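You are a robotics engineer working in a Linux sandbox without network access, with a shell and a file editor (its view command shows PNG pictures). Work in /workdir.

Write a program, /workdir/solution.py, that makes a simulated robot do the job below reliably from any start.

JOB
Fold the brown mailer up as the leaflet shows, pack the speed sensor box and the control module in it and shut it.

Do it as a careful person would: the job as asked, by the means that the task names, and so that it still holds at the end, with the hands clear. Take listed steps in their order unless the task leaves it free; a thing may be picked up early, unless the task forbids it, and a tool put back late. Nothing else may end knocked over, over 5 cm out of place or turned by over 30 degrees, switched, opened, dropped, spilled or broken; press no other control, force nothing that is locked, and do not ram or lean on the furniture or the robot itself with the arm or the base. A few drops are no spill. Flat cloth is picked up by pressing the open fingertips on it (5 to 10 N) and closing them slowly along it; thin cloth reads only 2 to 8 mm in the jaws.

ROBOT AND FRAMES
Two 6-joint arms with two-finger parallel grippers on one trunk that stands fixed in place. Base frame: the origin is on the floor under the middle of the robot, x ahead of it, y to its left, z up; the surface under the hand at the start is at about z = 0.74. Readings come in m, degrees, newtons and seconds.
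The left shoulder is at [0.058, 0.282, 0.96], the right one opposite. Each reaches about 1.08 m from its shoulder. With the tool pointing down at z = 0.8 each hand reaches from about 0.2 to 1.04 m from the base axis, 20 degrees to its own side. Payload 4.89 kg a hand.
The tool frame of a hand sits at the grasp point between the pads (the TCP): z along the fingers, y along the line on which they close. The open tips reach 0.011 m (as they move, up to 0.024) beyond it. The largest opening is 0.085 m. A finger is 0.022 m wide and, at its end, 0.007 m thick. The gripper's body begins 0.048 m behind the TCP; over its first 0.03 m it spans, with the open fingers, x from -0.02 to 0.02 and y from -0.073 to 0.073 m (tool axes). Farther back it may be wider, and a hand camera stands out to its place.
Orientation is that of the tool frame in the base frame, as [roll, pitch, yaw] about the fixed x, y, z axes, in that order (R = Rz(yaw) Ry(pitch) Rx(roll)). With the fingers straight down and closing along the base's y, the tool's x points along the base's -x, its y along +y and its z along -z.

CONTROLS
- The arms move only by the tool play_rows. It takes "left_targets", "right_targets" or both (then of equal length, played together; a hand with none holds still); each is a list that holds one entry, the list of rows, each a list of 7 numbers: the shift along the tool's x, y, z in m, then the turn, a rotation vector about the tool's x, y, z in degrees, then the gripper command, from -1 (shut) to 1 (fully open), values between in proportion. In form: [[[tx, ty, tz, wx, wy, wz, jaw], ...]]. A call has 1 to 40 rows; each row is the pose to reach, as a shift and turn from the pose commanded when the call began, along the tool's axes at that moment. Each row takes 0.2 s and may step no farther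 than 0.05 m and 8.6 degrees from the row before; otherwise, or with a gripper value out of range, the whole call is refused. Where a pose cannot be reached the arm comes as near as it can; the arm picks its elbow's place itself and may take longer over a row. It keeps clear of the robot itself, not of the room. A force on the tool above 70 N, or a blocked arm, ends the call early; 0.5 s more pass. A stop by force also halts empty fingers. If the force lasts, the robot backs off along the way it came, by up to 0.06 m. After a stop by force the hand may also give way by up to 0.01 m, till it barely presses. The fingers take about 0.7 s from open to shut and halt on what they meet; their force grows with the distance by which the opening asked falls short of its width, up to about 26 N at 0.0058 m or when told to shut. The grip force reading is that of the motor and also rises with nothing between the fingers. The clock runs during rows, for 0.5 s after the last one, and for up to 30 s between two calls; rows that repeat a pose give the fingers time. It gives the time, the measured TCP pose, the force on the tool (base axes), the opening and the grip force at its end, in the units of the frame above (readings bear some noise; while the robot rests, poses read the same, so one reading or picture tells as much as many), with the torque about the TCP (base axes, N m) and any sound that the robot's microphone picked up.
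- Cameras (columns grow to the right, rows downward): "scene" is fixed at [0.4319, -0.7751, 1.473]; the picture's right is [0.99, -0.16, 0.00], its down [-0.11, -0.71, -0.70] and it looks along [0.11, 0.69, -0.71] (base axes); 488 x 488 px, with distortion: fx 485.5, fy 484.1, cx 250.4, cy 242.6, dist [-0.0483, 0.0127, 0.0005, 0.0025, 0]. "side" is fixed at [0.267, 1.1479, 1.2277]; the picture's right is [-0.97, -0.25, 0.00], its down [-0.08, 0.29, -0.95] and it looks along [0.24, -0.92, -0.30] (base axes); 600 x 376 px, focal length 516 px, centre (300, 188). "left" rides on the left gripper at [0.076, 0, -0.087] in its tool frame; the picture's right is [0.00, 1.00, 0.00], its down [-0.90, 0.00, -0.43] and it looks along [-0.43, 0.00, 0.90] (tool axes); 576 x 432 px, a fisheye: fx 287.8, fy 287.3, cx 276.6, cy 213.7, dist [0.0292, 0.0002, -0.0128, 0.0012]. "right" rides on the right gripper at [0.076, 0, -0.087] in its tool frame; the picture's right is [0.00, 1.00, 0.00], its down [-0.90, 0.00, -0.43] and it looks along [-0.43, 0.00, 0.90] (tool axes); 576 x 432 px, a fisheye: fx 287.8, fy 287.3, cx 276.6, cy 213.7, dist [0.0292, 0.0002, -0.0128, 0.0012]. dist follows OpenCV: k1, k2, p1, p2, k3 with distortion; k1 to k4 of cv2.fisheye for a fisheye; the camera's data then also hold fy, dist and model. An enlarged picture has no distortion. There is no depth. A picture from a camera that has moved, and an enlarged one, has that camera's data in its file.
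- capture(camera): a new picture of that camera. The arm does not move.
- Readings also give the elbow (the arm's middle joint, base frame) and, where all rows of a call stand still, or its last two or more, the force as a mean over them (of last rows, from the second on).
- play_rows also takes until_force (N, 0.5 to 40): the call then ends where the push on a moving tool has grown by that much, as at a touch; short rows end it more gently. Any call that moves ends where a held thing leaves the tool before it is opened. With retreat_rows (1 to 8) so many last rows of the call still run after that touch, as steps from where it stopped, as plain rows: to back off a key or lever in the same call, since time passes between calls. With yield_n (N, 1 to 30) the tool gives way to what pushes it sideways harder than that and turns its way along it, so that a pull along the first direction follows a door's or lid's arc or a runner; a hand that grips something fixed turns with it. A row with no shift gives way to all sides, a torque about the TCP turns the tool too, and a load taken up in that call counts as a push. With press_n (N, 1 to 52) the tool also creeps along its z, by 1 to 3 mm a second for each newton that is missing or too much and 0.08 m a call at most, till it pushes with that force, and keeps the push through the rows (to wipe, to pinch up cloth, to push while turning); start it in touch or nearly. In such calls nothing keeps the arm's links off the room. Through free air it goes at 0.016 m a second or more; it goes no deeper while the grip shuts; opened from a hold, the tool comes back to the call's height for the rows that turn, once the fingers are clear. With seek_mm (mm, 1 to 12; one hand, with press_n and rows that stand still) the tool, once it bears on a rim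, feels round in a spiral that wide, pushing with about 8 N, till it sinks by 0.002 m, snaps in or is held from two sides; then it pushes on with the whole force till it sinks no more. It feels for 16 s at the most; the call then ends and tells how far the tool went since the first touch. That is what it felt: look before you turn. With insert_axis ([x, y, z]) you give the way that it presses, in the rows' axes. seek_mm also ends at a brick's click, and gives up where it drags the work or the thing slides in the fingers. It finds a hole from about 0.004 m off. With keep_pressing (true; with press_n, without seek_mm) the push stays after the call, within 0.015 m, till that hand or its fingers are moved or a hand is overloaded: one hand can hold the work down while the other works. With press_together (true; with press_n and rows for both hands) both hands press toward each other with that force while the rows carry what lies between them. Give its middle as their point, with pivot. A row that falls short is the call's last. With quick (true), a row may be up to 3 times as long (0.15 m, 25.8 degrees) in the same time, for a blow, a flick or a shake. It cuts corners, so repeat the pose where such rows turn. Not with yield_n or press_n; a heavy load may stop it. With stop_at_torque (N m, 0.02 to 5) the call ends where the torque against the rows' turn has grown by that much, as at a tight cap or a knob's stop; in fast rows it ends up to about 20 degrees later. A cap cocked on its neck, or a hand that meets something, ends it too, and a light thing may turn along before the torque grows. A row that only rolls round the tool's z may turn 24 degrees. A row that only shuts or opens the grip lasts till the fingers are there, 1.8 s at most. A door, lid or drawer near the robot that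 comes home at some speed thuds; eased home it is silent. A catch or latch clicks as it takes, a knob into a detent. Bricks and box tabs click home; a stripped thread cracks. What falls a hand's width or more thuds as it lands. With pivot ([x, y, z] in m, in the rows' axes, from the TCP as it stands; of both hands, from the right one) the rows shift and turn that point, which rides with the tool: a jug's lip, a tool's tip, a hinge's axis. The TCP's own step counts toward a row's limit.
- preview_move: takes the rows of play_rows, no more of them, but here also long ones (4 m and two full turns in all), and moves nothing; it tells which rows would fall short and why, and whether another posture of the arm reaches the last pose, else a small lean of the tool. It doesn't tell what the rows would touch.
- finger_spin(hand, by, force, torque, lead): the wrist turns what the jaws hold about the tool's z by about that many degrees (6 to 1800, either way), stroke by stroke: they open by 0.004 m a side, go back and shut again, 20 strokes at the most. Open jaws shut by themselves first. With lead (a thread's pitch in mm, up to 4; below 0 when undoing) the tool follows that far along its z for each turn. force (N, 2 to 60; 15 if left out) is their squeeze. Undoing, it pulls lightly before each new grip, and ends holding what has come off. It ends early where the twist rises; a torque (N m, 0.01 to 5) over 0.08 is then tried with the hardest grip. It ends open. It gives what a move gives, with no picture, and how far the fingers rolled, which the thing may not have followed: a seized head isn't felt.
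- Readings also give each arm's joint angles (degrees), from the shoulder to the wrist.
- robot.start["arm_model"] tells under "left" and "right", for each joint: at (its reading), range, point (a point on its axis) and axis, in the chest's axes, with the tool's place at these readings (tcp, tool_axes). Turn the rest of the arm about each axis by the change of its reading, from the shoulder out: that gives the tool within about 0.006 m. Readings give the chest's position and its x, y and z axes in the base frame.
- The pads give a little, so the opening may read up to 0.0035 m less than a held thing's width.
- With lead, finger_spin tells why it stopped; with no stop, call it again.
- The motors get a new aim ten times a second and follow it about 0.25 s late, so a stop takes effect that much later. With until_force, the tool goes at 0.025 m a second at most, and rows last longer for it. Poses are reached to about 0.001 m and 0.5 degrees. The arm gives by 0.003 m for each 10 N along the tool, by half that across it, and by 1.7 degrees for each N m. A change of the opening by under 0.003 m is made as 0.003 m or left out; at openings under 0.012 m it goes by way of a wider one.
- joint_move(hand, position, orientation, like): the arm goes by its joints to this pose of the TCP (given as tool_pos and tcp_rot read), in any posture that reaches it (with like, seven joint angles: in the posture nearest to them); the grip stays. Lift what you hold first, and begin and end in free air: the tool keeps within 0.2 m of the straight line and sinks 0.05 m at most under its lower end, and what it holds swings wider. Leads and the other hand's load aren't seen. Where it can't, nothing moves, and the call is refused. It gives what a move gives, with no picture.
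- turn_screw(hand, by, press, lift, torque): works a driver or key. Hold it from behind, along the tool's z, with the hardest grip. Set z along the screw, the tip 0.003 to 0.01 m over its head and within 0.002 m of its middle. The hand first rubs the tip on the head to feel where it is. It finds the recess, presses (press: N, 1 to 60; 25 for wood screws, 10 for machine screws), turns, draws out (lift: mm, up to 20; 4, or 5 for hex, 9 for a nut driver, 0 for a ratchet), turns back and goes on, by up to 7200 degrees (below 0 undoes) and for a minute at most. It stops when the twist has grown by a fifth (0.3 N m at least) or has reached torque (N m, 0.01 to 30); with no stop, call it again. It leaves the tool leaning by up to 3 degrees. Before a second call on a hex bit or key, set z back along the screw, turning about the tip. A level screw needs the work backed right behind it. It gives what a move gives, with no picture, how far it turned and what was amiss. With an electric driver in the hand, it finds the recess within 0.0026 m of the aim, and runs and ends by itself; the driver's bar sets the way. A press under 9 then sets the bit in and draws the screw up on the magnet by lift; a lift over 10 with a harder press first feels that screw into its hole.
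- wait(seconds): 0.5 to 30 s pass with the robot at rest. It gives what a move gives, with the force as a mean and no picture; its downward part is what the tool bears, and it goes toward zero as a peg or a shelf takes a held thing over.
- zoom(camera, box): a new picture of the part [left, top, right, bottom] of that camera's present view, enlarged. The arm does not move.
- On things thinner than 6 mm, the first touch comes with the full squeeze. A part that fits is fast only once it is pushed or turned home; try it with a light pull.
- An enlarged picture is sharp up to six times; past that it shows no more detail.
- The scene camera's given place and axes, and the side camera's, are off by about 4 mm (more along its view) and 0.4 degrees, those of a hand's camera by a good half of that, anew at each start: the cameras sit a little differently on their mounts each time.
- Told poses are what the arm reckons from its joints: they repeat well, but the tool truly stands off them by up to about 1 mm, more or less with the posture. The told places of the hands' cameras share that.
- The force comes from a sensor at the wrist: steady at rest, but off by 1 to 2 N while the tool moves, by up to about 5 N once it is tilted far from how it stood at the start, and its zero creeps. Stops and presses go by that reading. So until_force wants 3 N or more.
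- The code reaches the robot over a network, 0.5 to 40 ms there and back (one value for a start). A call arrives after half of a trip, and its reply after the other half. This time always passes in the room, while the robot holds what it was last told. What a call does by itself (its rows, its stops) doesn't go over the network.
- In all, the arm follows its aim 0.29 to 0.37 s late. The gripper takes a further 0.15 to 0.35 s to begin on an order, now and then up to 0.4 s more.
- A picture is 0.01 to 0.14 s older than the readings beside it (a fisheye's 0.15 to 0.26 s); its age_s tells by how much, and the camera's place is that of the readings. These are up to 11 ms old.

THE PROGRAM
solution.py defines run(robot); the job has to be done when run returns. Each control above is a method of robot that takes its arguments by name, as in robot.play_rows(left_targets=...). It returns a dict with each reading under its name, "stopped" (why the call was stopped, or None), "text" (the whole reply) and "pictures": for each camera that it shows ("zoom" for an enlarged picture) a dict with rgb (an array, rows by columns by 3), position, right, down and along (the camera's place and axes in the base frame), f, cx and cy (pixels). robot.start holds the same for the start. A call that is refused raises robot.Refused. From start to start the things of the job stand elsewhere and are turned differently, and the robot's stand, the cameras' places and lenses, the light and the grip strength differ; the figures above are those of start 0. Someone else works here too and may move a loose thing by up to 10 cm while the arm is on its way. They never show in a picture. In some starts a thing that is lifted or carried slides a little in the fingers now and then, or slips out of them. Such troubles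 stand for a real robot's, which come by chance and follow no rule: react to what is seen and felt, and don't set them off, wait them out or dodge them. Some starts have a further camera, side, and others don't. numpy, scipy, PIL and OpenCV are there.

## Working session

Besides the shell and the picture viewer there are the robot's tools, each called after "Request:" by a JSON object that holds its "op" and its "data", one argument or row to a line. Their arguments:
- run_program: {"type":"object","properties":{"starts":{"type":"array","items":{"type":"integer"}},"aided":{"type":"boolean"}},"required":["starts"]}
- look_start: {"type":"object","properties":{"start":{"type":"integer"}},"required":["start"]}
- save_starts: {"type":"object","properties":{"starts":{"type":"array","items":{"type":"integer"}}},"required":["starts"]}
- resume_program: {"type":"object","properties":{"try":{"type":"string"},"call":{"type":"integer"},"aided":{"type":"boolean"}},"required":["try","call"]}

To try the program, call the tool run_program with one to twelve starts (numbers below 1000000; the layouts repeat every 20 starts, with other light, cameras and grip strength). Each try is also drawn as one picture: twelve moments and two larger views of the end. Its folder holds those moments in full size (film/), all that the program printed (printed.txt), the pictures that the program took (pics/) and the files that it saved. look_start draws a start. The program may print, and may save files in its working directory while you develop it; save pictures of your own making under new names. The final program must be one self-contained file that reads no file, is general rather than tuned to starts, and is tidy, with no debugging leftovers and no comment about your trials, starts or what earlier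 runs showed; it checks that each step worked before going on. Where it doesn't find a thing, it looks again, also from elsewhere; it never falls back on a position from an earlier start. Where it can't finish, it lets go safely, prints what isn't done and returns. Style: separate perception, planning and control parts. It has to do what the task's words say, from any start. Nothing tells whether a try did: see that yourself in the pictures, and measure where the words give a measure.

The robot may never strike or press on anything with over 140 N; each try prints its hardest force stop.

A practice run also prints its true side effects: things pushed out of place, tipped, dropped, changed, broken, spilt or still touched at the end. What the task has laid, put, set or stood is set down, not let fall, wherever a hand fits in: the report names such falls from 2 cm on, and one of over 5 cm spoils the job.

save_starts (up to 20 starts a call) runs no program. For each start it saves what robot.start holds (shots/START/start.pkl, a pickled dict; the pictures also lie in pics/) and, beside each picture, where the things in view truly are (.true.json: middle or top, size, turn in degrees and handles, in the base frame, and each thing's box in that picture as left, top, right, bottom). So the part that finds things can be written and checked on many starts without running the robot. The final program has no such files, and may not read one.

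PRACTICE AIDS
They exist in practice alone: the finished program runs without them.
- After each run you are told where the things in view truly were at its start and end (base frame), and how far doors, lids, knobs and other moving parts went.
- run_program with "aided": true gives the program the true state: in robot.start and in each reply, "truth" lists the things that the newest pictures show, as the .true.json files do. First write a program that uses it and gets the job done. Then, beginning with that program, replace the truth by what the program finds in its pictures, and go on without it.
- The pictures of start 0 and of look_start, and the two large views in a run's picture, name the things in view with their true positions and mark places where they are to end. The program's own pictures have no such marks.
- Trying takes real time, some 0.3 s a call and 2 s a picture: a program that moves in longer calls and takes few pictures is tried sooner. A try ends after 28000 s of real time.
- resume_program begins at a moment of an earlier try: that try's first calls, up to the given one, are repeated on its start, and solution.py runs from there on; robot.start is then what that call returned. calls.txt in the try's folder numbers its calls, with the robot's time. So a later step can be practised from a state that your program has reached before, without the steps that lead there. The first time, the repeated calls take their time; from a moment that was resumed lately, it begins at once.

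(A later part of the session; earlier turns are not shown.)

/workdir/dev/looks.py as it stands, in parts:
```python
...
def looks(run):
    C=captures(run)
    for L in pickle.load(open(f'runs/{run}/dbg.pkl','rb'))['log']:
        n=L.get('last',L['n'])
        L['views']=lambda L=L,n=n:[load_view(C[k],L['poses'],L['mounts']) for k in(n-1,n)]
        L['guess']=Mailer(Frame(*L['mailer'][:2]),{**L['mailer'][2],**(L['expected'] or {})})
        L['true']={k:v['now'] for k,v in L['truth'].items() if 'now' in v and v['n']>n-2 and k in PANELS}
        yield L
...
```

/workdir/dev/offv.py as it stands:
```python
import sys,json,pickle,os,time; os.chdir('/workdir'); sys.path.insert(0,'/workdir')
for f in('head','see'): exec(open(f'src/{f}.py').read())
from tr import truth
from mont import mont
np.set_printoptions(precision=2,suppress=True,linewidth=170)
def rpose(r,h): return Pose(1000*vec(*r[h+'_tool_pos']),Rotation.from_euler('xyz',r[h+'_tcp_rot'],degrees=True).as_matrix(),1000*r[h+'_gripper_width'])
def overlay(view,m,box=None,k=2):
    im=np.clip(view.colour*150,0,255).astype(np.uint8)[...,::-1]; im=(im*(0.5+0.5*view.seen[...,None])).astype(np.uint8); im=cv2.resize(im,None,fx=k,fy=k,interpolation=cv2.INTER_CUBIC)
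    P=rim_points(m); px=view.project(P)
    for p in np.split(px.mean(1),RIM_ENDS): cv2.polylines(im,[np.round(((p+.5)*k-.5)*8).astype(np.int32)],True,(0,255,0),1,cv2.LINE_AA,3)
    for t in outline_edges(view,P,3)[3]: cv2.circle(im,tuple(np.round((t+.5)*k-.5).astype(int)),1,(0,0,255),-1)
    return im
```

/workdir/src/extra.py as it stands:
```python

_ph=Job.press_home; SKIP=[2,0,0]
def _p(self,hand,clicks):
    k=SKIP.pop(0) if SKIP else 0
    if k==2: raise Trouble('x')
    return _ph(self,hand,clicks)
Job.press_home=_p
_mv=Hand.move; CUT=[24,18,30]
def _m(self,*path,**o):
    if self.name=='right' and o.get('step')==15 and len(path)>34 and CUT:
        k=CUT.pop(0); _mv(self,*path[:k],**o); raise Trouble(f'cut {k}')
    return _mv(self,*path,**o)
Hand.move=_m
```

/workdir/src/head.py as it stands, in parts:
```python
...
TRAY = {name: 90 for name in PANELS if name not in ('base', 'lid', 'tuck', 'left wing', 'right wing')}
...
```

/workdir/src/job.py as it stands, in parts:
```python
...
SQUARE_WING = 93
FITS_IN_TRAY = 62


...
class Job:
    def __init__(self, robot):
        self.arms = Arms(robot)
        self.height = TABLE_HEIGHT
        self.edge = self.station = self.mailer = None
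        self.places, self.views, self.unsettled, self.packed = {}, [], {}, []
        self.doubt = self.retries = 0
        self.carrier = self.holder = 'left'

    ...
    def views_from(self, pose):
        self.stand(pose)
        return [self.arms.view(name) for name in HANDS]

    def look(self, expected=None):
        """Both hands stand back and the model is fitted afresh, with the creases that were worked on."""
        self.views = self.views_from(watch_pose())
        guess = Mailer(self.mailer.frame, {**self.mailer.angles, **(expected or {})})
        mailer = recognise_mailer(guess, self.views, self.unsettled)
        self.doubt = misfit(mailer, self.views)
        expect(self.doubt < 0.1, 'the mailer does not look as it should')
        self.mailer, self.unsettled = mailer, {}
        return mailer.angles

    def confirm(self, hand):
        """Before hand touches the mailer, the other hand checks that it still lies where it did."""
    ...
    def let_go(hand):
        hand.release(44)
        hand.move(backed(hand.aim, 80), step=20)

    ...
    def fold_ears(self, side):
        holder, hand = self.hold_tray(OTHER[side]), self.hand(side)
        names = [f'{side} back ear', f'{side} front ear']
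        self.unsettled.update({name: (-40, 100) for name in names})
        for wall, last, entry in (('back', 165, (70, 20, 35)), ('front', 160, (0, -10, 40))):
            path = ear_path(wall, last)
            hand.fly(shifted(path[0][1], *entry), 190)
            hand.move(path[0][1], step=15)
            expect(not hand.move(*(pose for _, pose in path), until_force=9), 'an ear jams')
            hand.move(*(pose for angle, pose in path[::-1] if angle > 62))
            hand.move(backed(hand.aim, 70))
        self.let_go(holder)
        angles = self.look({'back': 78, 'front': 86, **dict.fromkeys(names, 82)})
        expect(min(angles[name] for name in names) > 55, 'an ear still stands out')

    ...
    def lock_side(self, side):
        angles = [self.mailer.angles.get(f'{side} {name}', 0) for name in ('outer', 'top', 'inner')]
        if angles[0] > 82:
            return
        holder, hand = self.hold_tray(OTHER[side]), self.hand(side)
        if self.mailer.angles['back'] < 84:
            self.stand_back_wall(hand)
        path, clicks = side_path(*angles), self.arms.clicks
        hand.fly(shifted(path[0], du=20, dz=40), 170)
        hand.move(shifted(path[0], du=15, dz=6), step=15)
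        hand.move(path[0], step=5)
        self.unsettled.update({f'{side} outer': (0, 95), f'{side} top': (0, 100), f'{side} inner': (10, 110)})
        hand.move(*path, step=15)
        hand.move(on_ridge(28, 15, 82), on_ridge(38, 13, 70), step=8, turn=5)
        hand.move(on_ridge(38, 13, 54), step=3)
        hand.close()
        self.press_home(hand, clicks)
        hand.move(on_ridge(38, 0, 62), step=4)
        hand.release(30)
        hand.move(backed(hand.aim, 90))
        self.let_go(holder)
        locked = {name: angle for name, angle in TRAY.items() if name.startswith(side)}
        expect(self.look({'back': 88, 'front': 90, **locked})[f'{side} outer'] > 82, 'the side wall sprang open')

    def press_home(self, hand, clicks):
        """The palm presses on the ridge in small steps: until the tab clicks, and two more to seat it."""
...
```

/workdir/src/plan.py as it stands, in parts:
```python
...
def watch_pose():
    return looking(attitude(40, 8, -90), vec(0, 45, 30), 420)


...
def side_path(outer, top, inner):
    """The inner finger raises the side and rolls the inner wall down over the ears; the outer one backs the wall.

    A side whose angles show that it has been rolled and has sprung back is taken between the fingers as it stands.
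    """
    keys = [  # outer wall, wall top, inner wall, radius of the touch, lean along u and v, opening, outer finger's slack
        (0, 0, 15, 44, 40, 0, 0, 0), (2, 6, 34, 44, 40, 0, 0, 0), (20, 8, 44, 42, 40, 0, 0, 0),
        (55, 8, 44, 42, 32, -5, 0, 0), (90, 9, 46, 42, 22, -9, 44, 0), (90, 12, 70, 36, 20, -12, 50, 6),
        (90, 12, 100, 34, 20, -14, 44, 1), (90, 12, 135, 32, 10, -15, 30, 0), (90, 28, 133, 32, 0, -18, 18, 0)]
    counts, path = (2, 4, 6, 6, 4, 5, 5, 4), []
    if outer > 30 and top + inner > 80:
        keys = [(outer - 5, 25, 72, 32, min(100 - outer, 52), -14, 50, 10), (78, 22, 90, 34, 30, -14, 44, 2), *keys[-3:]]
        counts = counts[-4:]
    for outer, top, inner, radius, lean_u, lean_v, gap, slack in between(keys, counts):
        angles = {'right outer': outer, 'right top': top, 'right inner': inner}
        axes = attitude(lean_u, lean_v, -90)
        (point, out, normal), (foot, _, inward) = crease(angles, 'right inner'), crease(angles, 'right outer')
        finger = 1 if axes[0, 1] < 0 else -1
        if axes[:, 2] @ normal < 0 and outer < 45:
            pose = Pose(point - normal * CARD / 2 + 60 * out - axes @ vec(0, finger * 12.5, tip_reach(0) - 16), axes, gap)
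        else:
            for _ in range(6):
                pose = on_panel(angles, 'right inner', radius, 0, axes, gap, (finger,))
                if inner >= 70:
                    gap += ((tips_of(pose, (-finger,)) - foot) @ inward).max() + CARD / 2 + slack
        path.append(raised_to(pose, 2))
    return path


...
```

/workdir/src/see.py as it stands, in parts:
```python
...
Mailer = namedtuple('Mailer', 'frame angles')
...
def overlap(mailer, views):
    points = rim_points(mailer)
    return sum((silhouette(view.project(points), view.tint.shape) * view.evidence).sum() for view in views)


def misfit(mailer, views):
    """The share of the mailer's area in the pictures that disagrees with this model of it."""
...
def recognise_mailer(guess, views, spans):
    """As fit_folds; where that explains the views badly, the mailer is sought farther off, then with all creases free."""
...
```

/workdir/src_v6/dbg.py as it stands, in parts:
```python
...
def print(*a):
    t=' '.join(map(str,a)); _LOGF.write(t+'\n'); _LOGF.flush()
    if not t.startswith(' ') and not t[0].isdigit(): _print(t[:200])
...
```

```bash
cd /workdir && cat > dev/stages.py <<'E'
exec(open('/workdir/dev/looks.py').read())
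ST=((47,0,30),(47,0,60),(50,36,74),(90,90,90))
prev=None
for run in ['076_start37']:
  for i,L in enumerate(looks(run)):
    if i>4: break
    V=L['views'](); side='left' if i==0 else 'right'; N=[f'{side} {n}' for n in('outer','top','inner')]
    g=L['guess']
    if i: g=Mailer(g.frame,{**g.angles,'left outer':50,'left top':36,'left inner':74})
    print(L['n'],'true',[L['true'].get(n) for n in N])
    for st in (None,*ST):
        t=time.time(); gg=Mailer(g.frame,{**g.angles,**(dict(zip(N,st)) if st else {})})
        for mode in (0,1):
            m=recognise_mailer(gg,V,L['unsettled'] if mode==0 else {k:v for k,v in L['unsettled'].items() if k not in N})
            print('  ',st if mode==0 else '',[round(m.angles.get(n,0)) for n in N],f'mis {misfit(m,V):.3f} ov {overlap(m,V):.0f}',end='')
        print(f' {time.time()-t:.1f}s')
E
python3 dev/stages.py
```

```text
268 true [51.5, 36.7, 74.1]
   None [93, 7, 28] mis 0.020 ov 32309    [98, 1, 27] mis 0.012 ov 32737 1.9s
   (47, 0, 30) [93, 7, 28] mis 0.021 ov 32319    [93, 6, 29] mis 0.012 ov 32749 1.9s
   (47, 0, 60) [52, 54, 77] mis 0.001 ov 33199    [47, 0, 60] mis 0.044 ov 31013 1.2s
   (50, 36, 74) [52, 54, 72] mis 0.001 ov 33194    [50, 36, 74] mis 0.003 ov 32939 0.4s
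   (90, 90, 90) [72, 88, 90] mis 0.028 ov 31801    [90, 90, 90] mis 0.033 ov 31581 2.0s
286 true [46.6, 1.1, 36.2]
   None [46, 14, 25] mis 0.003 ov 30532    [45, 18, 22] mis 0.001 ov 30836 2.0s
   (47, 0, 30) [47, 3, 34] mis 0.003 ov 30564    [47, 0, 30] mis 0.005 ov 30369 0.4s
   (47, 0, 60) [48, -10, 46] mis 0.003 ov 30564    [47, 0, 60] mis 0.016 ov 30004 0.4s
   (50, 36, 74) [47, 1, 35] mis 0.003 ov 30582    [50, 36, 74] mis 0.034 ov 28912 1.1s
   (90, 90, 90) [47, 1, 35] mis 0.003 ov 30588    [51, -49, 82] mis 0.001 ov 30928 2.0s
307 true [46.5, 1.1, 36.2]
   None [45, 23, 16] mis 0.001 ov 29148    [45, 19, 21] mis 0.001 ov 29089 0.4s
   (47, 0, 30) [47, 3, 34] mis 0.001 ov 29144    [47, 0, 30] mis 0.003 ov 28990 0.4s
   (47, 0, 60) [48, -12, 48] mis 0.001 ov 29133    [47, 0, 60] mis 0.014 ov 28632 0.4s
   (50, 36, 74) [47, -1, 38] mis 0.001 ov 29125    [50, 36, 74] mis 0.030 ov 27805 1.1s
   (90, 90, 90) [47, 1, 36] mis 0.001 ov 29146    [51, -49, 82] mis 0.001 ov 29329 2.0s
325 true [47.7, 1.1, 58.1]
   None [45, 26, 37] mis 0.001 ov 29849    [44, 24, 16] mis 0.015 ov 29098 0.4s
   (47, 0, 30) [46, 19, 44] mis 0.001 ov 29865    [47, 0, 30] mis 0.019 ov 29033 0.4s
   (47, 0, 60) [48, 0, 62] mis 0.001 ov 29880    [47, 0, 60] mis 0.001 ov 29798 0.4s
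   (50, 36, 74) [48, -1, 63] mis 0.001 ov 29884    [50, 36, 74] mis 0.025 ov 28776 0.4s
   (90, 90, 90) [48, -1, 63] mis 0.001 ov 29876    [50, -27, 85] mis 0.000 ov 30191 1.9s
345 true [47.3, 1.4, 69.8]
   None [45, 48, 25] mis 0.001 ov 27989    [29, 40, 15] mis 0.046 ov 26272 1.1s
   (47, 0, 30) [45, 19, 56] mis 0.001 ov 27974    [47, 0, 30] mis 0.021 ov 27222 0.4s
   (47, 0, 60) [45, 13, 61] mis 0.001 ov 27959    [47, 0, 60] mis 0.007 ov 27682 0.4s
   (50, 36, 74) [47, -1, 74] mis 0.001 ov 27969    [50, 36, 74] mis 0.018 ov 27283 0.4s
   (90, 90, 90) [47, -1, 74] mis 0.001 ov 27970    [48, -14, 86] mis 0.000 ov 28277 1.9s
```

```bash
cd /workdir && python3 - <<'E'
def sub(f,a,b):
    s=open(f).read(); assert s.count(a)==1,(f,a,s.count(a)); open(f,'w').write(s.replace(a,b))
sub('src/job.py','''        """Both hands stand back and the model is fitted afresh, with the creases that were worked on."""
        self.views = self.views_from(watch_pose())
        guess = Mailer(self.mailer.frame, {**self.mailer.angles, **(expected or {})})
        mailer = recognise_mailer(guess, self.views, self.unsettled)
''','''        """Both hands stand back and the model is fitted afresh, with the creases that were worked on.

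        After a step that was cut short, the fit is also begun from each stage at which that step may have left them.
        """
        self.views = self.views_from(watch_pose())
        guesses = [Mailer(self.mailer.frame, {**self.mailer.angles, **angles})
                   for angles in ([expected] if expected else [{}, *self.stages])]
        mailer = max((recognise_mailer(guess, self.views, self.unsettled) for guess in guesses),
                     key=lambda found: overlap(found, self.views))
''')
sub('src/job.py',"self.mailer, self.unsettled = mailer, {}","self.mailer, self.unsettled, self.stages = mailer, {}, []")
sub('src/job.py',"        self.places, self.views, self.unsettled, self.packed = {}, [], {}, []\n","        self.places, self.views, self.packed = {}, [], []\n        self.unsettled, self.stages = {}, []\n")
sub('src/job.py','''        angles = [self.mailer.angles.get(f'{side} {name}', 0) for name in ('outer', 'top', 'inner')]
''','''        names = [f'{side} outer', f'{side} top', f'{side} inner']
        angles = [self.mailer.angles.get(name, 0) for name in names]
''')
sub('src/job.py','''        self.unsettled.update({f'{side} outer': (0, 95), f'{side} top': (0, 100), f'{side} inner': (10, 110)})
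''','''        locked = {name: angle for name, angle in TRAY.items() if name.startswith(side)}
        self.unsettled.update(zip(names, ((0, 95), (0, 100), (10, 110))))
        self.stages = [dict(zip(names, SPRUNG_SIDE)), locked]
''')
sub('src/job.py','''        self.let_go(holder)
        locked = {name: angle for name, angle in TRAY.items() if name.startswith(side)}
''','''        self.let_go(holder)
''')
sub('src/job.py',"FITS_IN_TRAY = 62\n","SPRUNG_SIDE = (50, 36, 74)\nFITS_IN_TRAY = 62\n")
sub('src/plan.py',"top + inner > 80","top + inner > 60")
E
./m.py 59_37 11 13
```

```text
resume 059_start37 call 244
```

Request:
{"op": "resume_program", "data": {
  "try": "059_start37",
  "call": 244,
  "aided": true
}}

```text
start 37: the program ran to its end; ended at 787 s after 148 calls; force stops 1, the hardest at 72 N; side effects: none; picture: runs/077_start37/film.png
truly, at the start (base frame, m): brown mailer middle [0.665, 0.009, 0.741], turned 59.0 degrees; speed sensor box middle [0.668, 0.227, 0.749], turned -56.0 degrees; brown mailer inside top [0.662, 0.011, 0.743], turned 59.0 degrees; control module middle [0.639, -0.448, 0.749], turned 168.0 degrees; brown mailer right lid wing middle [0.579, 0.178, 0.741], turned to 0.0 degrees (shut 90.0, open 0.0); brown mailer lid middle [0.527, 0.093, 0.741], turned to -0.0 degrees (shut 90.0, open 0.0); brown mailer right back ear middle [0.653, 0.143, 0.741], turned to 0.0 degrees (shut 90.0, open 0.0); brown mailer back wall middle [0.595, 0.052, 0.741], turned to -0.0 degrees (shut 90.0, open 0.0); brown mailer tuck flap middle [0.462, 0.133, 0.741], turned to -0.0 degrees (shut 90.0, open 0.0); brown mailer right outer wall middle [0.727, 0.11, 0.741], turned to -0.0 degrees (shut 90.0, open 0.0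); brown mailer right wall top middle [0.744, 0.139, 0.741], turned to -0.0 degrees (shut 90.0, open 0.0); brown mailer left lid wing middle [0.476, 0.009, 0.741], turned to 0.0 degrees (shut 90.0, open 0.0); brown mailer right inner wall middle [0.761, 0.167, 0.741], turned to -0.0 degrees (shut 90.0, open 0.0); brown mailer left back ear middle [0.541, -0.041, 0.741], turned to 0.0 degrees (shut 90.0, open 0.0); brown mailer right front ear middle [0.789, 0.059, 0.741], turned to -0.0 degrees (shut 90.0, open 0.0); brown mailer front wall middle [0.735, -0.033, 0.741], turned to 0.0 degrees (shut 90.0, open 0.0)
truly, at the end (base frame, m): brown mailer middle [0.534, -0.011, 0.741], turned -88.0 degrees; speed sensor box middle [0.597, 0.384, 0.749], turned -57.0 degrees; brown mailer inside top [0.538, -0.011, 0.743], turned -88.0 degrees; control module middle [0.639, -0.448, 0.749], turned 168.0 degrees; brown mailer right lid wing middle [0.59, -0.108, 0.852], turned to 0.1 degrees (shut 90.0, open 0.0); brown mailer left lid wing middle [0.583, 0.09, 0.852], turned to 0.1 degrees (shut 90.0, open 0.0); brown mailer tuck flap middle [0.573, -0.01, 0.924], turned to 32.2 degrees (shut 90.0, open 0.0); brown mailer right wall top middle [0.537, -0.096, 0.801], turned to 93.6 degrees (shut 90.0, open 0.0); brown mailer lid middle [0.586, -0.009, 0.851], turned to 0.2 degrees (shut 90.0, open 0.0); brown mailer left wall top middle [0.531, 0.074, 0.801], turned to 93.1 degrees (shut 90.0, open 0.0); brown mailer right back ear middle [0.566, -0.095, 0.77], turned to 89.4 degrees (shut 90.0, open 0.0); brown mailer right outer wall middle [0.537, -0.099, 0.772], turned to 89.6 degrees (shut 90.0, open 0.0); brown mailer right inner wall middle [0.537, -0.092, 0.772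], turned to 85.7 degrees (shut 90.0, open 0.0); brown mailer left back ear middle [0.56, 0.075, 0.77], turned to 89.4 degrees (shut 90.0, open 0.0); brown mailer left outer wall middle [0.531, 0.078, 0.772], turned to 89.5 degrees (shut 90.0, open 0.0); brown mailer left inner wall middle [0.531, 0.07, 0.772], turned to 86.2 degrees (shut 90.0, open 0.0)
truly, parts that move: brown mailer right lid wing turns from 90 (shut) to 0 (open) degrees: 0 at the start, 0 to 0.1 on the way, 0.1 at the end; brown mailer lid turns from 90 (shut) to 0 (open) degrees: -0 at the start, -0.2 to 5.9 on the way, 0.2 at the end; brown mailer right back ear turns from 90 (shut) to 0 (open) degrees: 0 at the start, 0 to 90.1 on the way, 89.4 at the end; brown mailer back wall turns from 90 (shut) to 0 (open) degrees: -0 at the start, -0 to 92.7 on the way, 89.4 at the end; brown mailer tuck flap turns from 90 (shut) to 0 (open) degrees: -0 at the start, -0 to 32.3 on the way, 32.2 at the end; brown mailer right outer wall turns from 90 (shut) to 0 (open) degrees: -0 at the start, -0 to 90.4 on the way, 89.6 at the end; brown mailer right wall top turns from 90 (shut) to 0 (open) degrees: -0 at the start, -0 to 94.9 on the way, 93.6 at the end; brown mailer left lid wing turns from 90 (shut) to 0 (open) degrees: 0 at the start, 0 to 0.1 on the way, 0.1 at the end
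Trouble while trying to roll the left side wall and lock its tab: x.
Trouble while trying to roll the right side wall and lock its tab: cut 24.
Trouble while trying to roll the right side wall and lock its tab: cut 18.
Trouble while trying to roll the right side wall and lock its tab: cut 30.
Trouble while trying to roll the right side wall and lock its tab: a move ended early (stopped in row 6 (right hand): the force on the tool passed its limit at 72 N (the readings are from after the st
The mailer is folded, packed and shut.
```

```bash
cd /workdir && cut -c1-220 runs/077_start37/log.txt
```

```text
  [249] pinch at [-0.9  0.7] 0.8  err [2.5 0.5] 0.1 back=77/77
   [257] NOTE stopped in row 5 (left hand): the held thing left the tool; the commanded pose is now the measured one
   [258] NOTE stopped in row 1 (left hand): the held thing left the tool; the commanded pose is now the measured one
Trouble while trying to roll the left side wall and lock its tab: x.
  [270] look at [12.3  1.6] 1.9 mis 0.002 err [ 2.3 -0.5] -0.0 front=90 back=86 Louter=51/52 Ltop=59/38 Linner=67/74
  [275] pinch at [11.9  2.2] 1.9  err [1.2 0.4] 0.0 back=86/85
   [284] NOTE heard: click
  [294] look at [12.4  1.7] 1.9 mis 0.001 err [ 2.4 -0.3] -0.1 front=93 back=89 Louter=90/90 Ltop=89/93 Linner=90/86
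11 roll the left side wal t=607 F=49
  [299] pinch at [11.5  1.5] 2.3  err [ 1.5 -0.2] -0.0 back=90/89
Trouble while trying to roll the right side wall and lock its tab: cut 24.
  [312] look at [12.   1.8] 2.2 mis 0.002 err [2.  0.1] -0.1 front=92 back=89 Router=48/47 Rtop=0/1 Rinner=39/39
  [317] pinch at [12.2  1.9] 2.1  err [2.2 0.6] 0.0 back=89/88
Trouble while trying to roll the right side wall and lock its tab: cut 18.
  [330] look at [12.3  1. ] 1.9 mis 0.001 err [ 2. -0.] -0.1 front=92 back=89 Router=45/47 Rtop=41/1 Rinner=-1/39
  [335] pinch at [12.4  1.3] 2.1  err [2. 0.] 0.2 back=89/88
Trouble while trying to roll the right side wall and lock its tab: cut 30.
  [348] look at [12.6  1.5] 1.9 mis 0.002 err [2.3 0.4] -0.0 front=93 back=89 Router=46/48 Rtop=49/1 Rinner=11/58
  [353] pinch at [12.7  0.6] 2.0  err [ 2.1 -0.3] 0.2 back=89/89
   [359] NOTE stopped in row 6 (right hand): the force on the tool passed its limit at 72 N (the readings are from after the stop); the commanded pose is now the measured one
Trouble while trying to roll the right side wall and lock its tab: a move ended early (stopped in row 6 (right hand): the force on the tool passed its limit at 72 N (the readings are from after the stop); the commanded p
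  [368] look at [13.2  3.6] 2.0 mis 0.001 err [2.5 0.1] -0.3 front=92 back=89 Router=51/50 Rtop=73/45 Rinner=26/62
  [373] pinch at [13.7  2.9] 2.3  err [3.  0.1] -0.0 back=89/89 Rinner=26/62!
   [382] NOTE heard: click
  [392] look at [12.5  2.1] 1.9 mis 0.001 err [1.5 0.1] -0.1 front=93 back=90 Router=90/90 Rtop=88/94 Rinner=90/86
12 roll the right side wa t=787 F=46
The mailer is folded, packed and shut.
```

```bash
cd /workdir && sed -i 's/top + inner > 60/top + inner > 48/' src/plan.py && mv src/extra.py dev/extra_side.py && ./m.py && rm -rf src_v7 && cp -r src src_v7
```

```text
(no output)
```

Request:
{"op": "run_program", "data": {
  "starts": [50,51,52,53,54,55,56,57,58,59],
  "aided": true
}}

```text
start 50: the program ran to its end; ended at 855 s after 419 calls; force stops 1, the hardest at 74 N; side effects: none; picture: runs/078_start50/film.png
truly, at the start (base frame, m): brown mailer middle [0.49, -0.031, 0.741], turned -115.0 degrees; speed sensor box middle [0.45, 0.228, 0.749], turned -75.0 degrees; brown mailer inside top [0.493, -0.032, 0.743], turned -115.0 degrees; control module middle [0.402, -0.289, 0.749], turned -38.0 degrees; brown mailer left inner wall middle [0.568, 0.136, 0.741], turned to -0.0 degrees (shut 90.0, open 0.0); brown mailer left wall top middle [0.554, 0.107, 0.741], turned to -0.0 degrees (shut 90.0, open 0.0); brown mailer left outer wall middle [0.54, 0.077, 0.741], turned to -0.0 degrees (shut 90.0, open 0.0); brown mailer left front ear middle [0.463, 0.101, 0.741], turned to -0.0 degrees (shut 90.0, open 0.0); brown mailer left back ear middle [0.608, 0.032, 0.741], turned to 0.0 degrees (shut 90.0, open 0.0); crew four box middle [0.94, -0.55, 0.82], turned -82.0 degrees; brown mailer left lid wing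 middle [0.678, -0.01, 0.741], turned to 0.0 degrees (shut 90.0, open 0.0); brown mailer right lid wing middle [0.593, -0.189, 0.741], turned to 0.0 degrees (shut 90.0, open 0.0); brown mailer front wall middle [0.416, 0.004, 0.741], turned to 0.0 degrees (shut 90.0, open 0.0); leaflet middle [0.89, 0.04, 0.873], turned -89.0 degrees; brown mailer back wall middle [0.563, -0.065, 0.741], turned to -0.0 degrees (shut 90.0, open 0.0); brown mailer tuck flap middle [0.704, -0.132, 0.741], turned to -0.0 degrees (shut 90.0, open 0.0)
truly, at the end (base frame, m): brown mailer middle [0.447, 0.01, 0.741], turned -95.0 degrees; speed sensor box middle [0.445, 0.01, 0.752], turned -95.0 degrees; brown mailer inside top [0.451, 0.01, 0.743], turned -95.0 degrees; control module middle [0.444, 0.017, 0.77], turned 85.0 degrees; brown mailer left wall top middle [0.454, 0.095, 0.801], turned to 92.3 degrees (shut 90.0, open 0.0); brown mailer right wall top middle [0.44, -0.075, 0.801], turned to 92.8 degrees (shut 90.0, open 0.0); brown mailer left back ear middle [0.482, 0.093, 0.77], turned to 89.5 degrees (shut 90.0, open 0.0); brown mailer left outer wall middle [0.454, 0.099, 0.772], turned to 89.5 degrees (shut 90.0, open 0.0); brown mailer left lid wing middle [0.454, 0.086, 0.777], turned to 91.9 degrees (shut 90.0, open 0.0); brown mailer left inner wall middle [0.453, 0.092, 0.772], turned to 87.0 degrees (shut 90.0, open 0.0); brown mailer right back ear middle [0.469, -0.077, 0.77], turned to 89.5 degrees (shut 90.0, open 0.0); brown mailer left front ear middle [0.424, 0.098, 0.77], turned to 89.4 degrees (shut 90.0, open 0.0); brown mailer right outer wall middle [0.44, -0.078, 0.772], turned to 89.5 degrees (shut 90.0, open 0.0); brown mailer right lid wing middle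 [0.442, -0.066, 0.777], turned to 90.6 degrees (shut 90.0, open 0.0); brown mailer right inner wall middle [0.441, -0.071, 0.772], turned to 86.5 degrees (shut 90.0, open 0.0); brown mailer lid middle [0.447, 0.01, 0.799], turned to 91.4 degrees (shut 90.0, open 0.0)
truly, parts that move: brown mailer left inner wall turns from 90 (shut) to 0 (open) degrees: -0 at the start, -0.1 to 136.8 on the way, 87 at the end; brown mailer left wall top turns from 90 (shut) to 0 (open) degrees: -0 at the start, -0 to 93.8 on the way, 92.3 at the end; brown mailer left outer wall turns from 90 (shut) to 0 (open) degrees: -0 at the start, -0.1 to 90.4 on the way, 89.5 at the end; brown mailer left front ear turns from 90 (shut) to 0 (open) degrees: -0 at the start, -65.9 to 158.9 on the way, 89.4 at the end; brown mailer left back ear turns from 90 (shut) to 0 (open) degrees: 0 at the start, -51.5 to 157.6 on the way, 89.5 at the end; brown mailer left lid wing turns from 90 (shut) to 0 (open) degrees: 0 at the start, -0.2 to 172 on the way, 91.9 at the end; brown mailer right lid wing turns from 90 (shut) to 0 (open) degrees: 0 at the start, 0 to 172 on the way, 90.6 at the end; brown mailer front wall turns from 90 (shut) to 0 (open) degrees: 0 at the start, 0 to 157.6 on the way, 89.2 at the end
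Trouble while trying to lay the blank straight at the table's edge: a move ended early (stopped in row 16 (right hand): the force on the tool passed its limit at 74 N (the readings are from after the 
The mailer is folded, packed and shut.

start 51: the program ran to its end; ended at 824 s after 391 calls; force stops 0; side effects: none; picture: runs/078_start51/film.png
truly, at the start (base frame, m): brown mailer middle [0.4, 0.029, 0.741], turned 143.0 degrees; speed sensor box middle [0.449, 0.4, 0.749], turned 177.0 degrees; brown mailer inside top [0.398, 0.026, 0.743], turned 143.0 degrees; control module middle [0.39, -0.314, 0.749], turned -175.0 degrees; brown mailer left inner wall middle [0.548, -0.081, 0.741], turned to -0.0 degrees (shut 90.0, open 0.0); brown mailer left wall top middle [0.522, -0.062, 0.741], turned to -0.0 degrees (shut 90.0, open 0.0); brown mailer left outer wall middle [0.495, -0.042, 0.741], turned to -0.0 degrees (shut 90.0, open 0.0); leaflet middle [0.808, 0.071, 0.873], turned -77.0 degrees; brown mailer left front ear middle [0.534, 0.029, 0.741], turned to -0.0 degrees (shut 90.0, open 0.0); brown mailer left back ear middle [0.439, -0.099, 0.741], turned to 0.0 degrees (shut 90.0, open 0.0); brown mailer left lid wing middle [0.383, -0.16, 0.741], turned to 0.0 degrees (shut 90.0, open 0.0); brown mailer front wall middle [0.449, 0.094, 0.741], turned to 0.0 degrees (shut 90.0, open 0.0); brown mailer back wall middle [0.352, -0.036, 0.741], turned to -0.0 degrees (shut 90.0, open 0.0); brown mailer lid middle [0.304, -0.1, 0.741], turned to -0.0 degrees (shut 90.0, open 0.0)
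truly, at the end (base frame, m): brown mailer middle [0.446, 0.007, 0.741], turned -95.0 degrees; speed sensor box middle [0.442, 0.008, 0.752], turned 85.0 degrees; brown mailer inside top [0.45, 0.007, 0.743], turned -95.0 degrees; control module middle [0.442, 0.0, 0.77], turned -94.0 degrees; brown mailer left wall top middle [0.453, 0.092, 0.801], turned to 92.2 degrees (shut 90.0, open 0.0); brown mailer right wall top middle [0.439, -0.078, 0.802], turned to 89.8 degrees (shut 90.0, open 0.0); brown mailer left back ear middle [0.481, 0.09, 0.77], turned to 89.5 degrees (shut 90.0, open 0.0); brown mailer left outer wall middle [0.453, 0.095, 0.772], turned to 89.5 degrees (shut 90.0, open 0.0); brown mailer left lid wing middle [0.453, 0.083, 0.777], turned to 92.6 degrees (shut 90.0, open 0.0); brown mailer left inner wall middle [0.452, 0.088, 0.772], turned to 87.1 degrees (shut 90.0, open 0.0); brown mailer right back ear middle [0.467, -0.08, 0.77], turned to 89.5 degrees (shut 90.0, open 0.0); brown mailer right outer wall middle [0.439, -0.081, 0.772], turned to 89.5 degrees (shut 90.0, open 0.0); brown mailer right lid wing middle [0.441, -0.069, 0.777], turned to 92.6 degrees (shut 90.0, open 0.0); brown mailer left front ear middle [0.423, 0.094, 0.77], turned to 89.4 degrees (shut 90.0, open 0.0); brown mailer right inner wall middle [0.439, -0.074, 0.772], turned to 89.6 degrees (shut 90.0, open 0.0); brown mailer right front ear middle [0.41, -0.075, 0.77], turned to 89.4 degrees (shut 90.0, open 0.0)
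truly, parts that move: brown mailer left inner wall turns from 90 (shut) to 0 (open) degrees: -0 at the start, -0.1 to 137.6 on the way, 87.1 at the end; brown mailer left wall top turns from 90 (shut) to 0 (open) degrees: -0 at the start, -0 to 93.6 on the way, 92.2 at the end; brown mailer left outer wall turns from 90 (shut) to 0 (open) degrees: -0 at the start, -0.1 to 90.5 on the way, 89.5 at the end; brown mailer left front ear turns from 90 (shut) to 0 (open) degrees: -0 at the start, -63.4 to 157.5 on the way, 89.4 at the end; brown mailer left back ear turns from 90 (shut) to 0 (open) degrees: 0 at the start, -51.6 to 156.6 on the way, 89.5 at the end; brown mailer left lid wing turns from 90 (shut) to 0 (open) degrees: 0 at the start, 0 to 172 on the way, 92.6 at the end; brown mailer front wall turns from 90 (shut) to 0 (open) degrees: 0 at the start, 0 to 156.7 on the way, 89.2 at the end; brown mailer back wall turns from 90 (shut) to 0 (open) degrees: -0 at the start, -0 to 155.6 on the way, 91.2 at the end
The mailer is folded, packed and shut.

start 52: the program ran to its end; ended at 863 s after 406 calls; force stops 0; side effects: none; picture: runs/078_start52/film.png
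truly, at the start (base frame, m): brown mailer middle [0.504, 0.015, 0.741], turned 37.0 degrees; speed sensor box middle [0.523, 0.305, 0.749], turned -62.0 degrees; brown mailer inside top [0.501, 0.018, 0.743], turned 37.0 degrees; control module middle [0.434, -0.23, 0.749], turned 99.0 degrees; brown mailer right lid wing middle [0.484, 0.203, 0.741], turned to 0.0 degrees (shut 90.0, open 0.0); brown mailer right back ear middle [0.54, 0.144, 0.741], turned to 0.0 degrees (shut 90.0, open 0.0); brown mailer left front ear middle [0.467, -0.114, 0.741], turned to -0.0 degrees (shut 90.0, open 0.0); brown mailer right inner wall middle [0.65, 0.127, 0.741], turned to -0.0 degrees (shut 90.0, open 0.0); brown mailer right wall top middle [0.624, 0.107, 0.741], turned to -0.0 degrees (shut 90.0, open 0.0); brown mailer front wall middle [0.553, -0.049, 0.741], turned to 0.0 degrees (shut 90.0, open 0.0); brown mailer right outer wall middle [0.598, 0.087, 0.741], turned to -0.0 degrees (shut 90.0, open 0.0); brown mailer lid middle [0.405, 0.143, 0.741], turned to -0.0 degrees (shut 90.0, open 0.0); brown mailer tuck flap middle [0.359, 0.204, 0.741], turned to -0.0 degrees (shut 90.0, open 0.0); brown mailer left outer wall middle [0.41, -0.057, 0.741], turned to -0.0 degrees (shut 90.0, open 0.0); brown mailer back wall middle [0.454, 0.08, 0.741], turned to -0.0 degrees (shut 90.0, open 0.0); brown mailer left wall top middle [0.383, -0.077, 0.741], turned to -0.0 degrees (shut 90.0, open 0.0)
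truly, at the end (base frame, m): brown mailer middle [0.443, 0.008, 0.741], turned -94.0 degrees; speed sensor box middle [0.438, 0.007, 0.752], turned -92.0 degrees; brown mailer inside top [0.447, 0.007, 0.743], turned -94.0 degrees; control module middle [0.437, 0.016, 0.77], turned 87.0 degrees; brown mailer left wall top middle [0.448, 0.093, 0.801], turned to 93.0 degrees (shut 90.0, open 0.0); brown mailer right wall top middle [0.438, -0.077, 0.801], turned to 91.3 degrees (shut 90.0, open 0.0); brown mailer left back ear middle [0.477, 0.091, 0.77], turned to 89.5 degrees (shut 90.0, open 0.0); brown mailer left outer wall middle [0.449, 0.096, 0.772], turned to 89.6 degrees (shut 90.0, open 0.0); brown mailer left lid wing middle [0.449, 0.083, 0.777], turned to 92.9 degrees (shut 90.0, open 0.0); brown mailer left inner wall middle [0.448, 0.089, 0.772], turned to 86.3 degrees (shut 90.0, open 0.0); brown mailer right back ear middle [0.466, -0.079, 0.77], turned to 89.5 degrees (shut 90.0, open 0.0); brown mailer right outer wall middle [0.437, -0.081, 0.772], turned to 89.5 degrees (shut 90.0, open 0.0); brown mailer right lid wing middle [0.439, -0.068, 0.777], turned to 93.4 degrees (shut 90.0, open 0.0); brown mailer right inner wall middle [0.438, -0.074, 0.772], turned to 88.0 degrees (shut 90.0, open 0.0); brown mailer left front ear middle [0.419, 0.094, 0.77], turned to 89.4 degrees (shut 90.0, open 0.0); brown mailer right front ear middle [0.408, -0.075, 0.77], turned to 89.4 degrees (shut 90.0, open 0.0)
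truly, parts that move: brown mailer right lid wing turns from 90 (shut) to 0 (open) degrees: 0 at the start, 0 to 172 on the way, 93.4 at the end; brown mailer right back ear turns from 90 (shut) to 0 (open) degrees: 0 at the start, -56 to 154 on the way, 89.5 at the end; brown mailer left front ear turns from 90 (shut) to 0 (open) degrees: -0 at the start, -62.3 to 159.6 on the way, 89.4 at the end; brown mailer right inner wall turns from 90 (shut) to 0 (open) degrees: -0 at the start, -0.1 to 138.4 on the way, 88 at the end; brown mailer right wall top turns from 90 (shut) to 0 (open) degrees: -0 at the start, -0 to 92.7 on the way, 91.3 at the end; brown mailer front wall turns from 90 (shut) to 0 (open) degrees: 0 at the start, 0 to 156.4 on the way, 89.2 at the end; brown mailer right outer wall turns from 90 (shut) to 0 (open) degrees: -0 at the start, -0 to 90.5 on the way, 89.5 at the end; brown mailer lid turns from 90 (shut) to 0 (open) degrees: -0 at the start, -79.2 to 91.4 on the way, 91.4 at the end
The mailer is folded, packed and shut.

start 53: the program ran to its end; ended at 816 s after 380 calls; force stops 0; side effects: none; picture: runs/078_start53/film.png
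truly, at the start (base frame, m): brown mailer middle [0.589, 0.038, 0.741], turned -163.0 degrees; speed sensor box middle [0.514, 0.411, 0.749], turned -72.0 degrees; brown mailer inside top [0.591, 0.034, 0.743], turned -163.0 degrees; control module middle [0.567, -0.241, 0.749], turned -47.0 degrees; brown mailer tuck flap middle [0.659, -0.189, 0.741], turned to -0.0 degrees (shut 90.0, open 0.0); brown mailer right lid wing middle [0.542, -0.146, 0.741], turned to 0.0 degrees (shut 90.0, open 0.0); brown mailer lid middle [0.637, -0.117, 0.741], turned to -0.0 degrees (shut 90.0, open 0.0); brown mailer right back ear middle [0.51, -0.07, 0.741], turned to 0.0 degrees (shut 90.0, open 0.0); brown mailer back wall middle [0.613, -0.04, 0.741], turned to -0.0 degrees (shut 90.0, open 0.0); brown mailer left lid wing middle [0.731, -0.088, 0.741], turned to 0.0 degrees (shut 90.0, open 0.0); brown mailer left front ear middle [0.669, 0.146, 0.741], turned to -0.0 degrees (shut 90.0, open 0.0); brown mailer left back ear middle [0.716, -0.007, 0.741], turned to 0.0 degrees (shut 90.0, open 0.0); brown mailer right outer wall middle [0.476, 0.003, 0.741], turned to -0.0 degrees (shut 90.0, open 0.0); brown mailer right wall top middle [0.444, -0.007, 0.741], turned to -0.0 degrees (shut 90.0, open 0.0); brown mailer front wall middle [0.566, 0.115, 0.741], turned to 0.0 degrees (shut 90.0, open 0.0); brown mailer right inner wall middle [0.413, -0.016, 0.741], turned to -0.0 degrees (shut 90.0, open 0.0)
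truly, at the end (base frame, m): brown mailer middle [0.491, 0.001, 0.741], turned -91.0 degrees; speed sensor box middle [0.488, 0.0, 0.752], turned -91.0 degrees; brown mailer inside top [0.495, 0.001, 0.743], turned -91.0 degrees; control module middle [0.486, -0.006, 0.77], turned -91.0 degrees; brown mailer left wall top middle [0.493, 0.086, 0.801], turned to 92.9 degrees (shut 90.0, open 0.0); brown mailer right wall top middle [0.49, -0.084, 0.801], turned to 93.2 degrees (shut 90.0, open 0.0); brown mailer left back ear middle [0.521, 0.086, 0.77], turned to 89.5 degrees (shut 90.0, open 0.0); brown mailer right back ear middle [0.518, -0.085, 0.77], turned to 89.5 degrees (shut 90.0, open 0.0); brown mailer left outer wall middle [0.493, 0.09, 0.772], turned to 89.5 degrees (shut 90.0, open 0.0); brown mailer left lid wing middle [0.494, 0.077, 0.777], turned to 92.8 degrees (shut 90.0, open 0.0); brown mailer right outer wall middle [0.49, -0.087, 0.772], turned to 89.6 degrees (shut 90.0, open 0.0); brown mailer right lid wing middle [0.491, -0.075, 0.777], turned to 93.5 degrees (shut 90.0, open 0.0); brown mailer left inner wall middle [0.493, 0.082, 0.772], turned to 86.4 degrees (shut 90.0, open 0.0); brown mailer right inner wall middle [0.49, -0.08, 0.772], turned to 86.1 degrees (shut 90.0, open 0.0); brown mailer left front ear middle [0.464, 0.087, 0.77], turned to 89.4 degrees (shut 90.0, open 0.0); brown mailer right front ear middle [0.46, -0.083, 0.77], turned to 89.4 degrees (shut 90.0, open 0.0)
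truly, parts that move: brown mailer tuck flap turns from 90 (shut) to 0 (open) degrees: -0 at the start, -0 to 88.5 on the way, 88.2 at the end; brown mailer right lid wing turns from 90 (shut) to 0 (open) degrees: 0 at the start, 0 to 172 on the way, 93.5 at the end; brown mailer lid turns from 90 (shut) to 0 (open) degrees: -0 at the start, -80.3 to 91.4 on the way, 91.4 at the end; brown mailer right back ear turns from 90 (shut) to 0 (open) degrees: 0 at the start, -55.8 to 157 on the way, 89.5 at the end; brown mailer back wall turns from 90 (shut) to 0 (open) degrees: -0 at the start, -0 to 156.5 on the way, 91.2 at the end; brown mailer left lid wing turns from 90 (shut) to 0 (open) degrees: 0 at the start, 0 to 172 on the way, 92.8 at the end; brown mailer left front ear turns from 90 (shut) to 0 (open) degrees: -0 at the start, -63.5 to 159.6 on the way, 89.4 at the end; brown mailer left back ear turns from 90 (shut) to 0 (open) degrees: 0 at the start, -55.8 to 155.7 on the way, 89.5 at the end
The mailer is folded, packed and shut.

start 54: the program ran to its end; ended at 835 s after 407 calls; force stops 0; side effects: none; picture: runs/078_start54/film.png
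truly, at the start (base frame, m): brown mailer middle [0.483, -0.047, 0.741], turned 1.0 degrees; speed sensor box middle [0.44, 0.324, 0.749], turned 142.0 degrees; brown mailer inside top [0.483, -0.043, 0.743], turned 1.0 degrees; control module middle [0.497, -0.255, 0.749], turned 48.0 degrees; brown mailer tuck flap middle [0.479, 0.19, 0.741], turned to -0.0 degrees (shut 90.0, open 0.0); brown mailer lid middle [0.48, 0.114, 0.741], turned to -0.0 degrees (shut 90.0, open 0.0); brown mailer right lid wing middle [0.579, 0.116, 0.741], turned to 0.0 degrees (shut 90.0, open 0.0); brown mailer left lid wing middle [0.382, 0.112, 0.741], turned to 0.0 degrees (shut 90.0, open 0.0); brown mailer back wall middle [0.482, 0.034, 0.741], turned to -0.0 degrees (shut 90.0, open 0.0); brown mailer right back ear middle [0.589, 0.034, 0.741], turned to 0.0 degrees (shut 90.0, open 0.0); brown mailer left back ear middle [0.374, 0.031, 0.741], turned to 0.0 degrees (shut 90.0, open 0.0); brown mailer right front ear middle [0.592, -0.126, 0.741], turned to -0.0 degrees (shut 90.0, open 0.0); brown mailer right outer wall middle [0.602, -0.045, 0.741], turned to -0.0 degrees (shut 90.0, open 0.0); brown mailer right wall top middle [0.635, -0.045, 0.741], turned to -0.0 degrees (shut 90.0, open 0.0); brown mailer front wall middle [0.484, -0.129, 0.741], turned to 0.0 degrees (shut 90.0, open 0.0); crew four box middle [0.94, -0.55, 0.82], turned -82.0 degrees
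truly, at the end (base frame, m): brown mailer middle [0.443, 0.004, 0.741], turned -97.0 degrees; speed sensor box middle [0.438, 0.004, 0.752], turned 84.0 degrees; brown mailer inside top [0.447, 0.004, 0.743], turned -97.0 degrees; control module middle [0.439, 0.01, 0.77], turned 85.0 degrees; brown mailer left wall top middle [0.453, 0.089, 0.801], turned to 93.3 degrees (shut 90.0, open 0.0); brown mailer right wall top middle [0.433, -0.08, 0.802], turned to 89.5 degrees (shut 90.0, open 0.0); brown mailer left back ear middle [0.481, 0.085, 0.77], turned to 89.5 degrees (shut 90.0, open 0.0); brown mailer left outer wall middle [0.454, 0.092, 0.772], turned to 89.6 degrees (shut 90.0, open 0.0); brown mailer left lid wing middle [0.453, 0.079, 0.777], turned to 93.8 degrees (shut 90.0, open 0.0); brown mailer right back ear middle [0.461, -0.084, 0.77], turned to 89.5 degrees (shut 90.0, open 0.0); brown mailer left inner wall middle [0.453, 0.085, 0.772], turned to 86.0 degrees (shut 90.0, open 0.0); brown mailer right lid wing middle [0.435, -0.072, 0.777], turned to 91.1 degrees (shut 90.0, open 0.0); brown mailer right outer wall middle [0.433, -0.084, 0.772], turned to 89.5 degrees (shut 90.0, open 0.0); brown mailer left front ear middle [0.424, 0.092, 0.77], turned to 89.4 degrees (shut 90.0, open 0.0); brown mailer right inner wall middle [0.434, -0.077, 0.772], turned to 89.8 degrees (shut 90.0, open 0.0); brown mailer right front ear middle [0.404, -0.077, 0.77], turned to 89.4 degrees (shut 90.0, open 0.0)
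truly, parts that move: brown mailer tuck flap turns from 90 (shut) to 0 (open) degrees: -0 at the start, -0 to 88.3 on the way, 88.1 at the end; brown mailer lid turns from 90 (shut) to 0 (open) degrees: -0 at the start, -79.7 to 91.5 on the way, 91.5 at the end; brown mailer right lid wing turns from 90 (shut) to 0 (open) degrees: 0 at the start, 0 to 172 on the way, 91.1 at the end; brown mailer left lid wing turns from 90 (shut) to 0 (open) degrees: 0 at the start, -0.1 to 172 on the way, 93.8 at the end; brown mailer back wall turns from 90 (shut) to 0 (open) degrees: -0 at the start, -0 to 155.5 on the way, 91.1 at the end; brown mailer right back ear turns from 90 (shut) to 0 (open) degrees: 0 at the start, -51.6 to 157.2 on the way, 89.5 at the end; brown mailer left back ear turns from 90 (shut) to 0 (open) degrees: 0 at the start, -51.6 to 154.3 on the way, 89.5 at the end; brown mailer right front ear turns from 90 (shut) to 0 (open) degrees: -0 at the start, -63.1 to 155 on the way, 89.4 at the end
The mailer is folded, packed and shut.

start 55: the program ran to its end; ended at 800 s after 381 calls; force stops 0; side effects: none; picture: runs/078_start55/film.png
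truly, at the start (base frame, m): brown mailer middle [0.585, 0.058, 0.741], turned -135.0 degrees; speed sensor box middle [0.565, 0.294, 0.749], turned -162.0 degrees; brown mailer inside top [0.588, 0.055, 0.743], turned -135.0 degrees; control module middle [0.488, -0.354, 0.749], turned 166.0 degrees; brown mailer left front ear middle [0.605, 0.191, 0.741], turned to -0.0 degrees (shut 90.0, open 0.0); brown mailer front wall middle [0.528, 0.116, 0.741], turned to 0.0 degrees (shut 90.0, open 0.0); brown mailer left outer wall middle [0.669, 0.141, 0.741], turned to -0.0 degrees (shut 90.0, open 0.0); brown mailer left wall top middle [0.693, 0.165, 0.741], turned to -0.0 degrees (shut 90.0, open 0.0); brown mailer left inner wall middle [0.716, 0.188, 0.741], turned to -0.0 degrees (shut 90.0, open 0.0); brown mailer right lid wing middle [0.628, -0.126, 0.741], turned to 0.0 degrees (shut 90.0, open 0.0); brown mailer right back ear middle [0.565, -0.074, 0.741], turned to 0.0 degrees (shut 90.0, open 0.0); brown mailer right inner wall middle [0.454, -0.072, 0.741], turned to -0.0 degrees (shut 90.0, open 0.0); brown mailer right wall top middle [0.477, -0.049, 0.741], turned to -0.0 degrees (shut 90.0, open 0.0); brown mailer right outer wall middle [0.501, -0.025, 0.741], turned to -0.0 degrees (shut 90.0, open 0.0); brown mailer right front ear middle [0.452, 0.039, 0.741], turned to -0.0 degrees (shut 90.0, open 0.0); brown mailer lid middle [0.698, -0.057, 0.741], turned to -0.0 degrees (shut 90.0, open 0.0)
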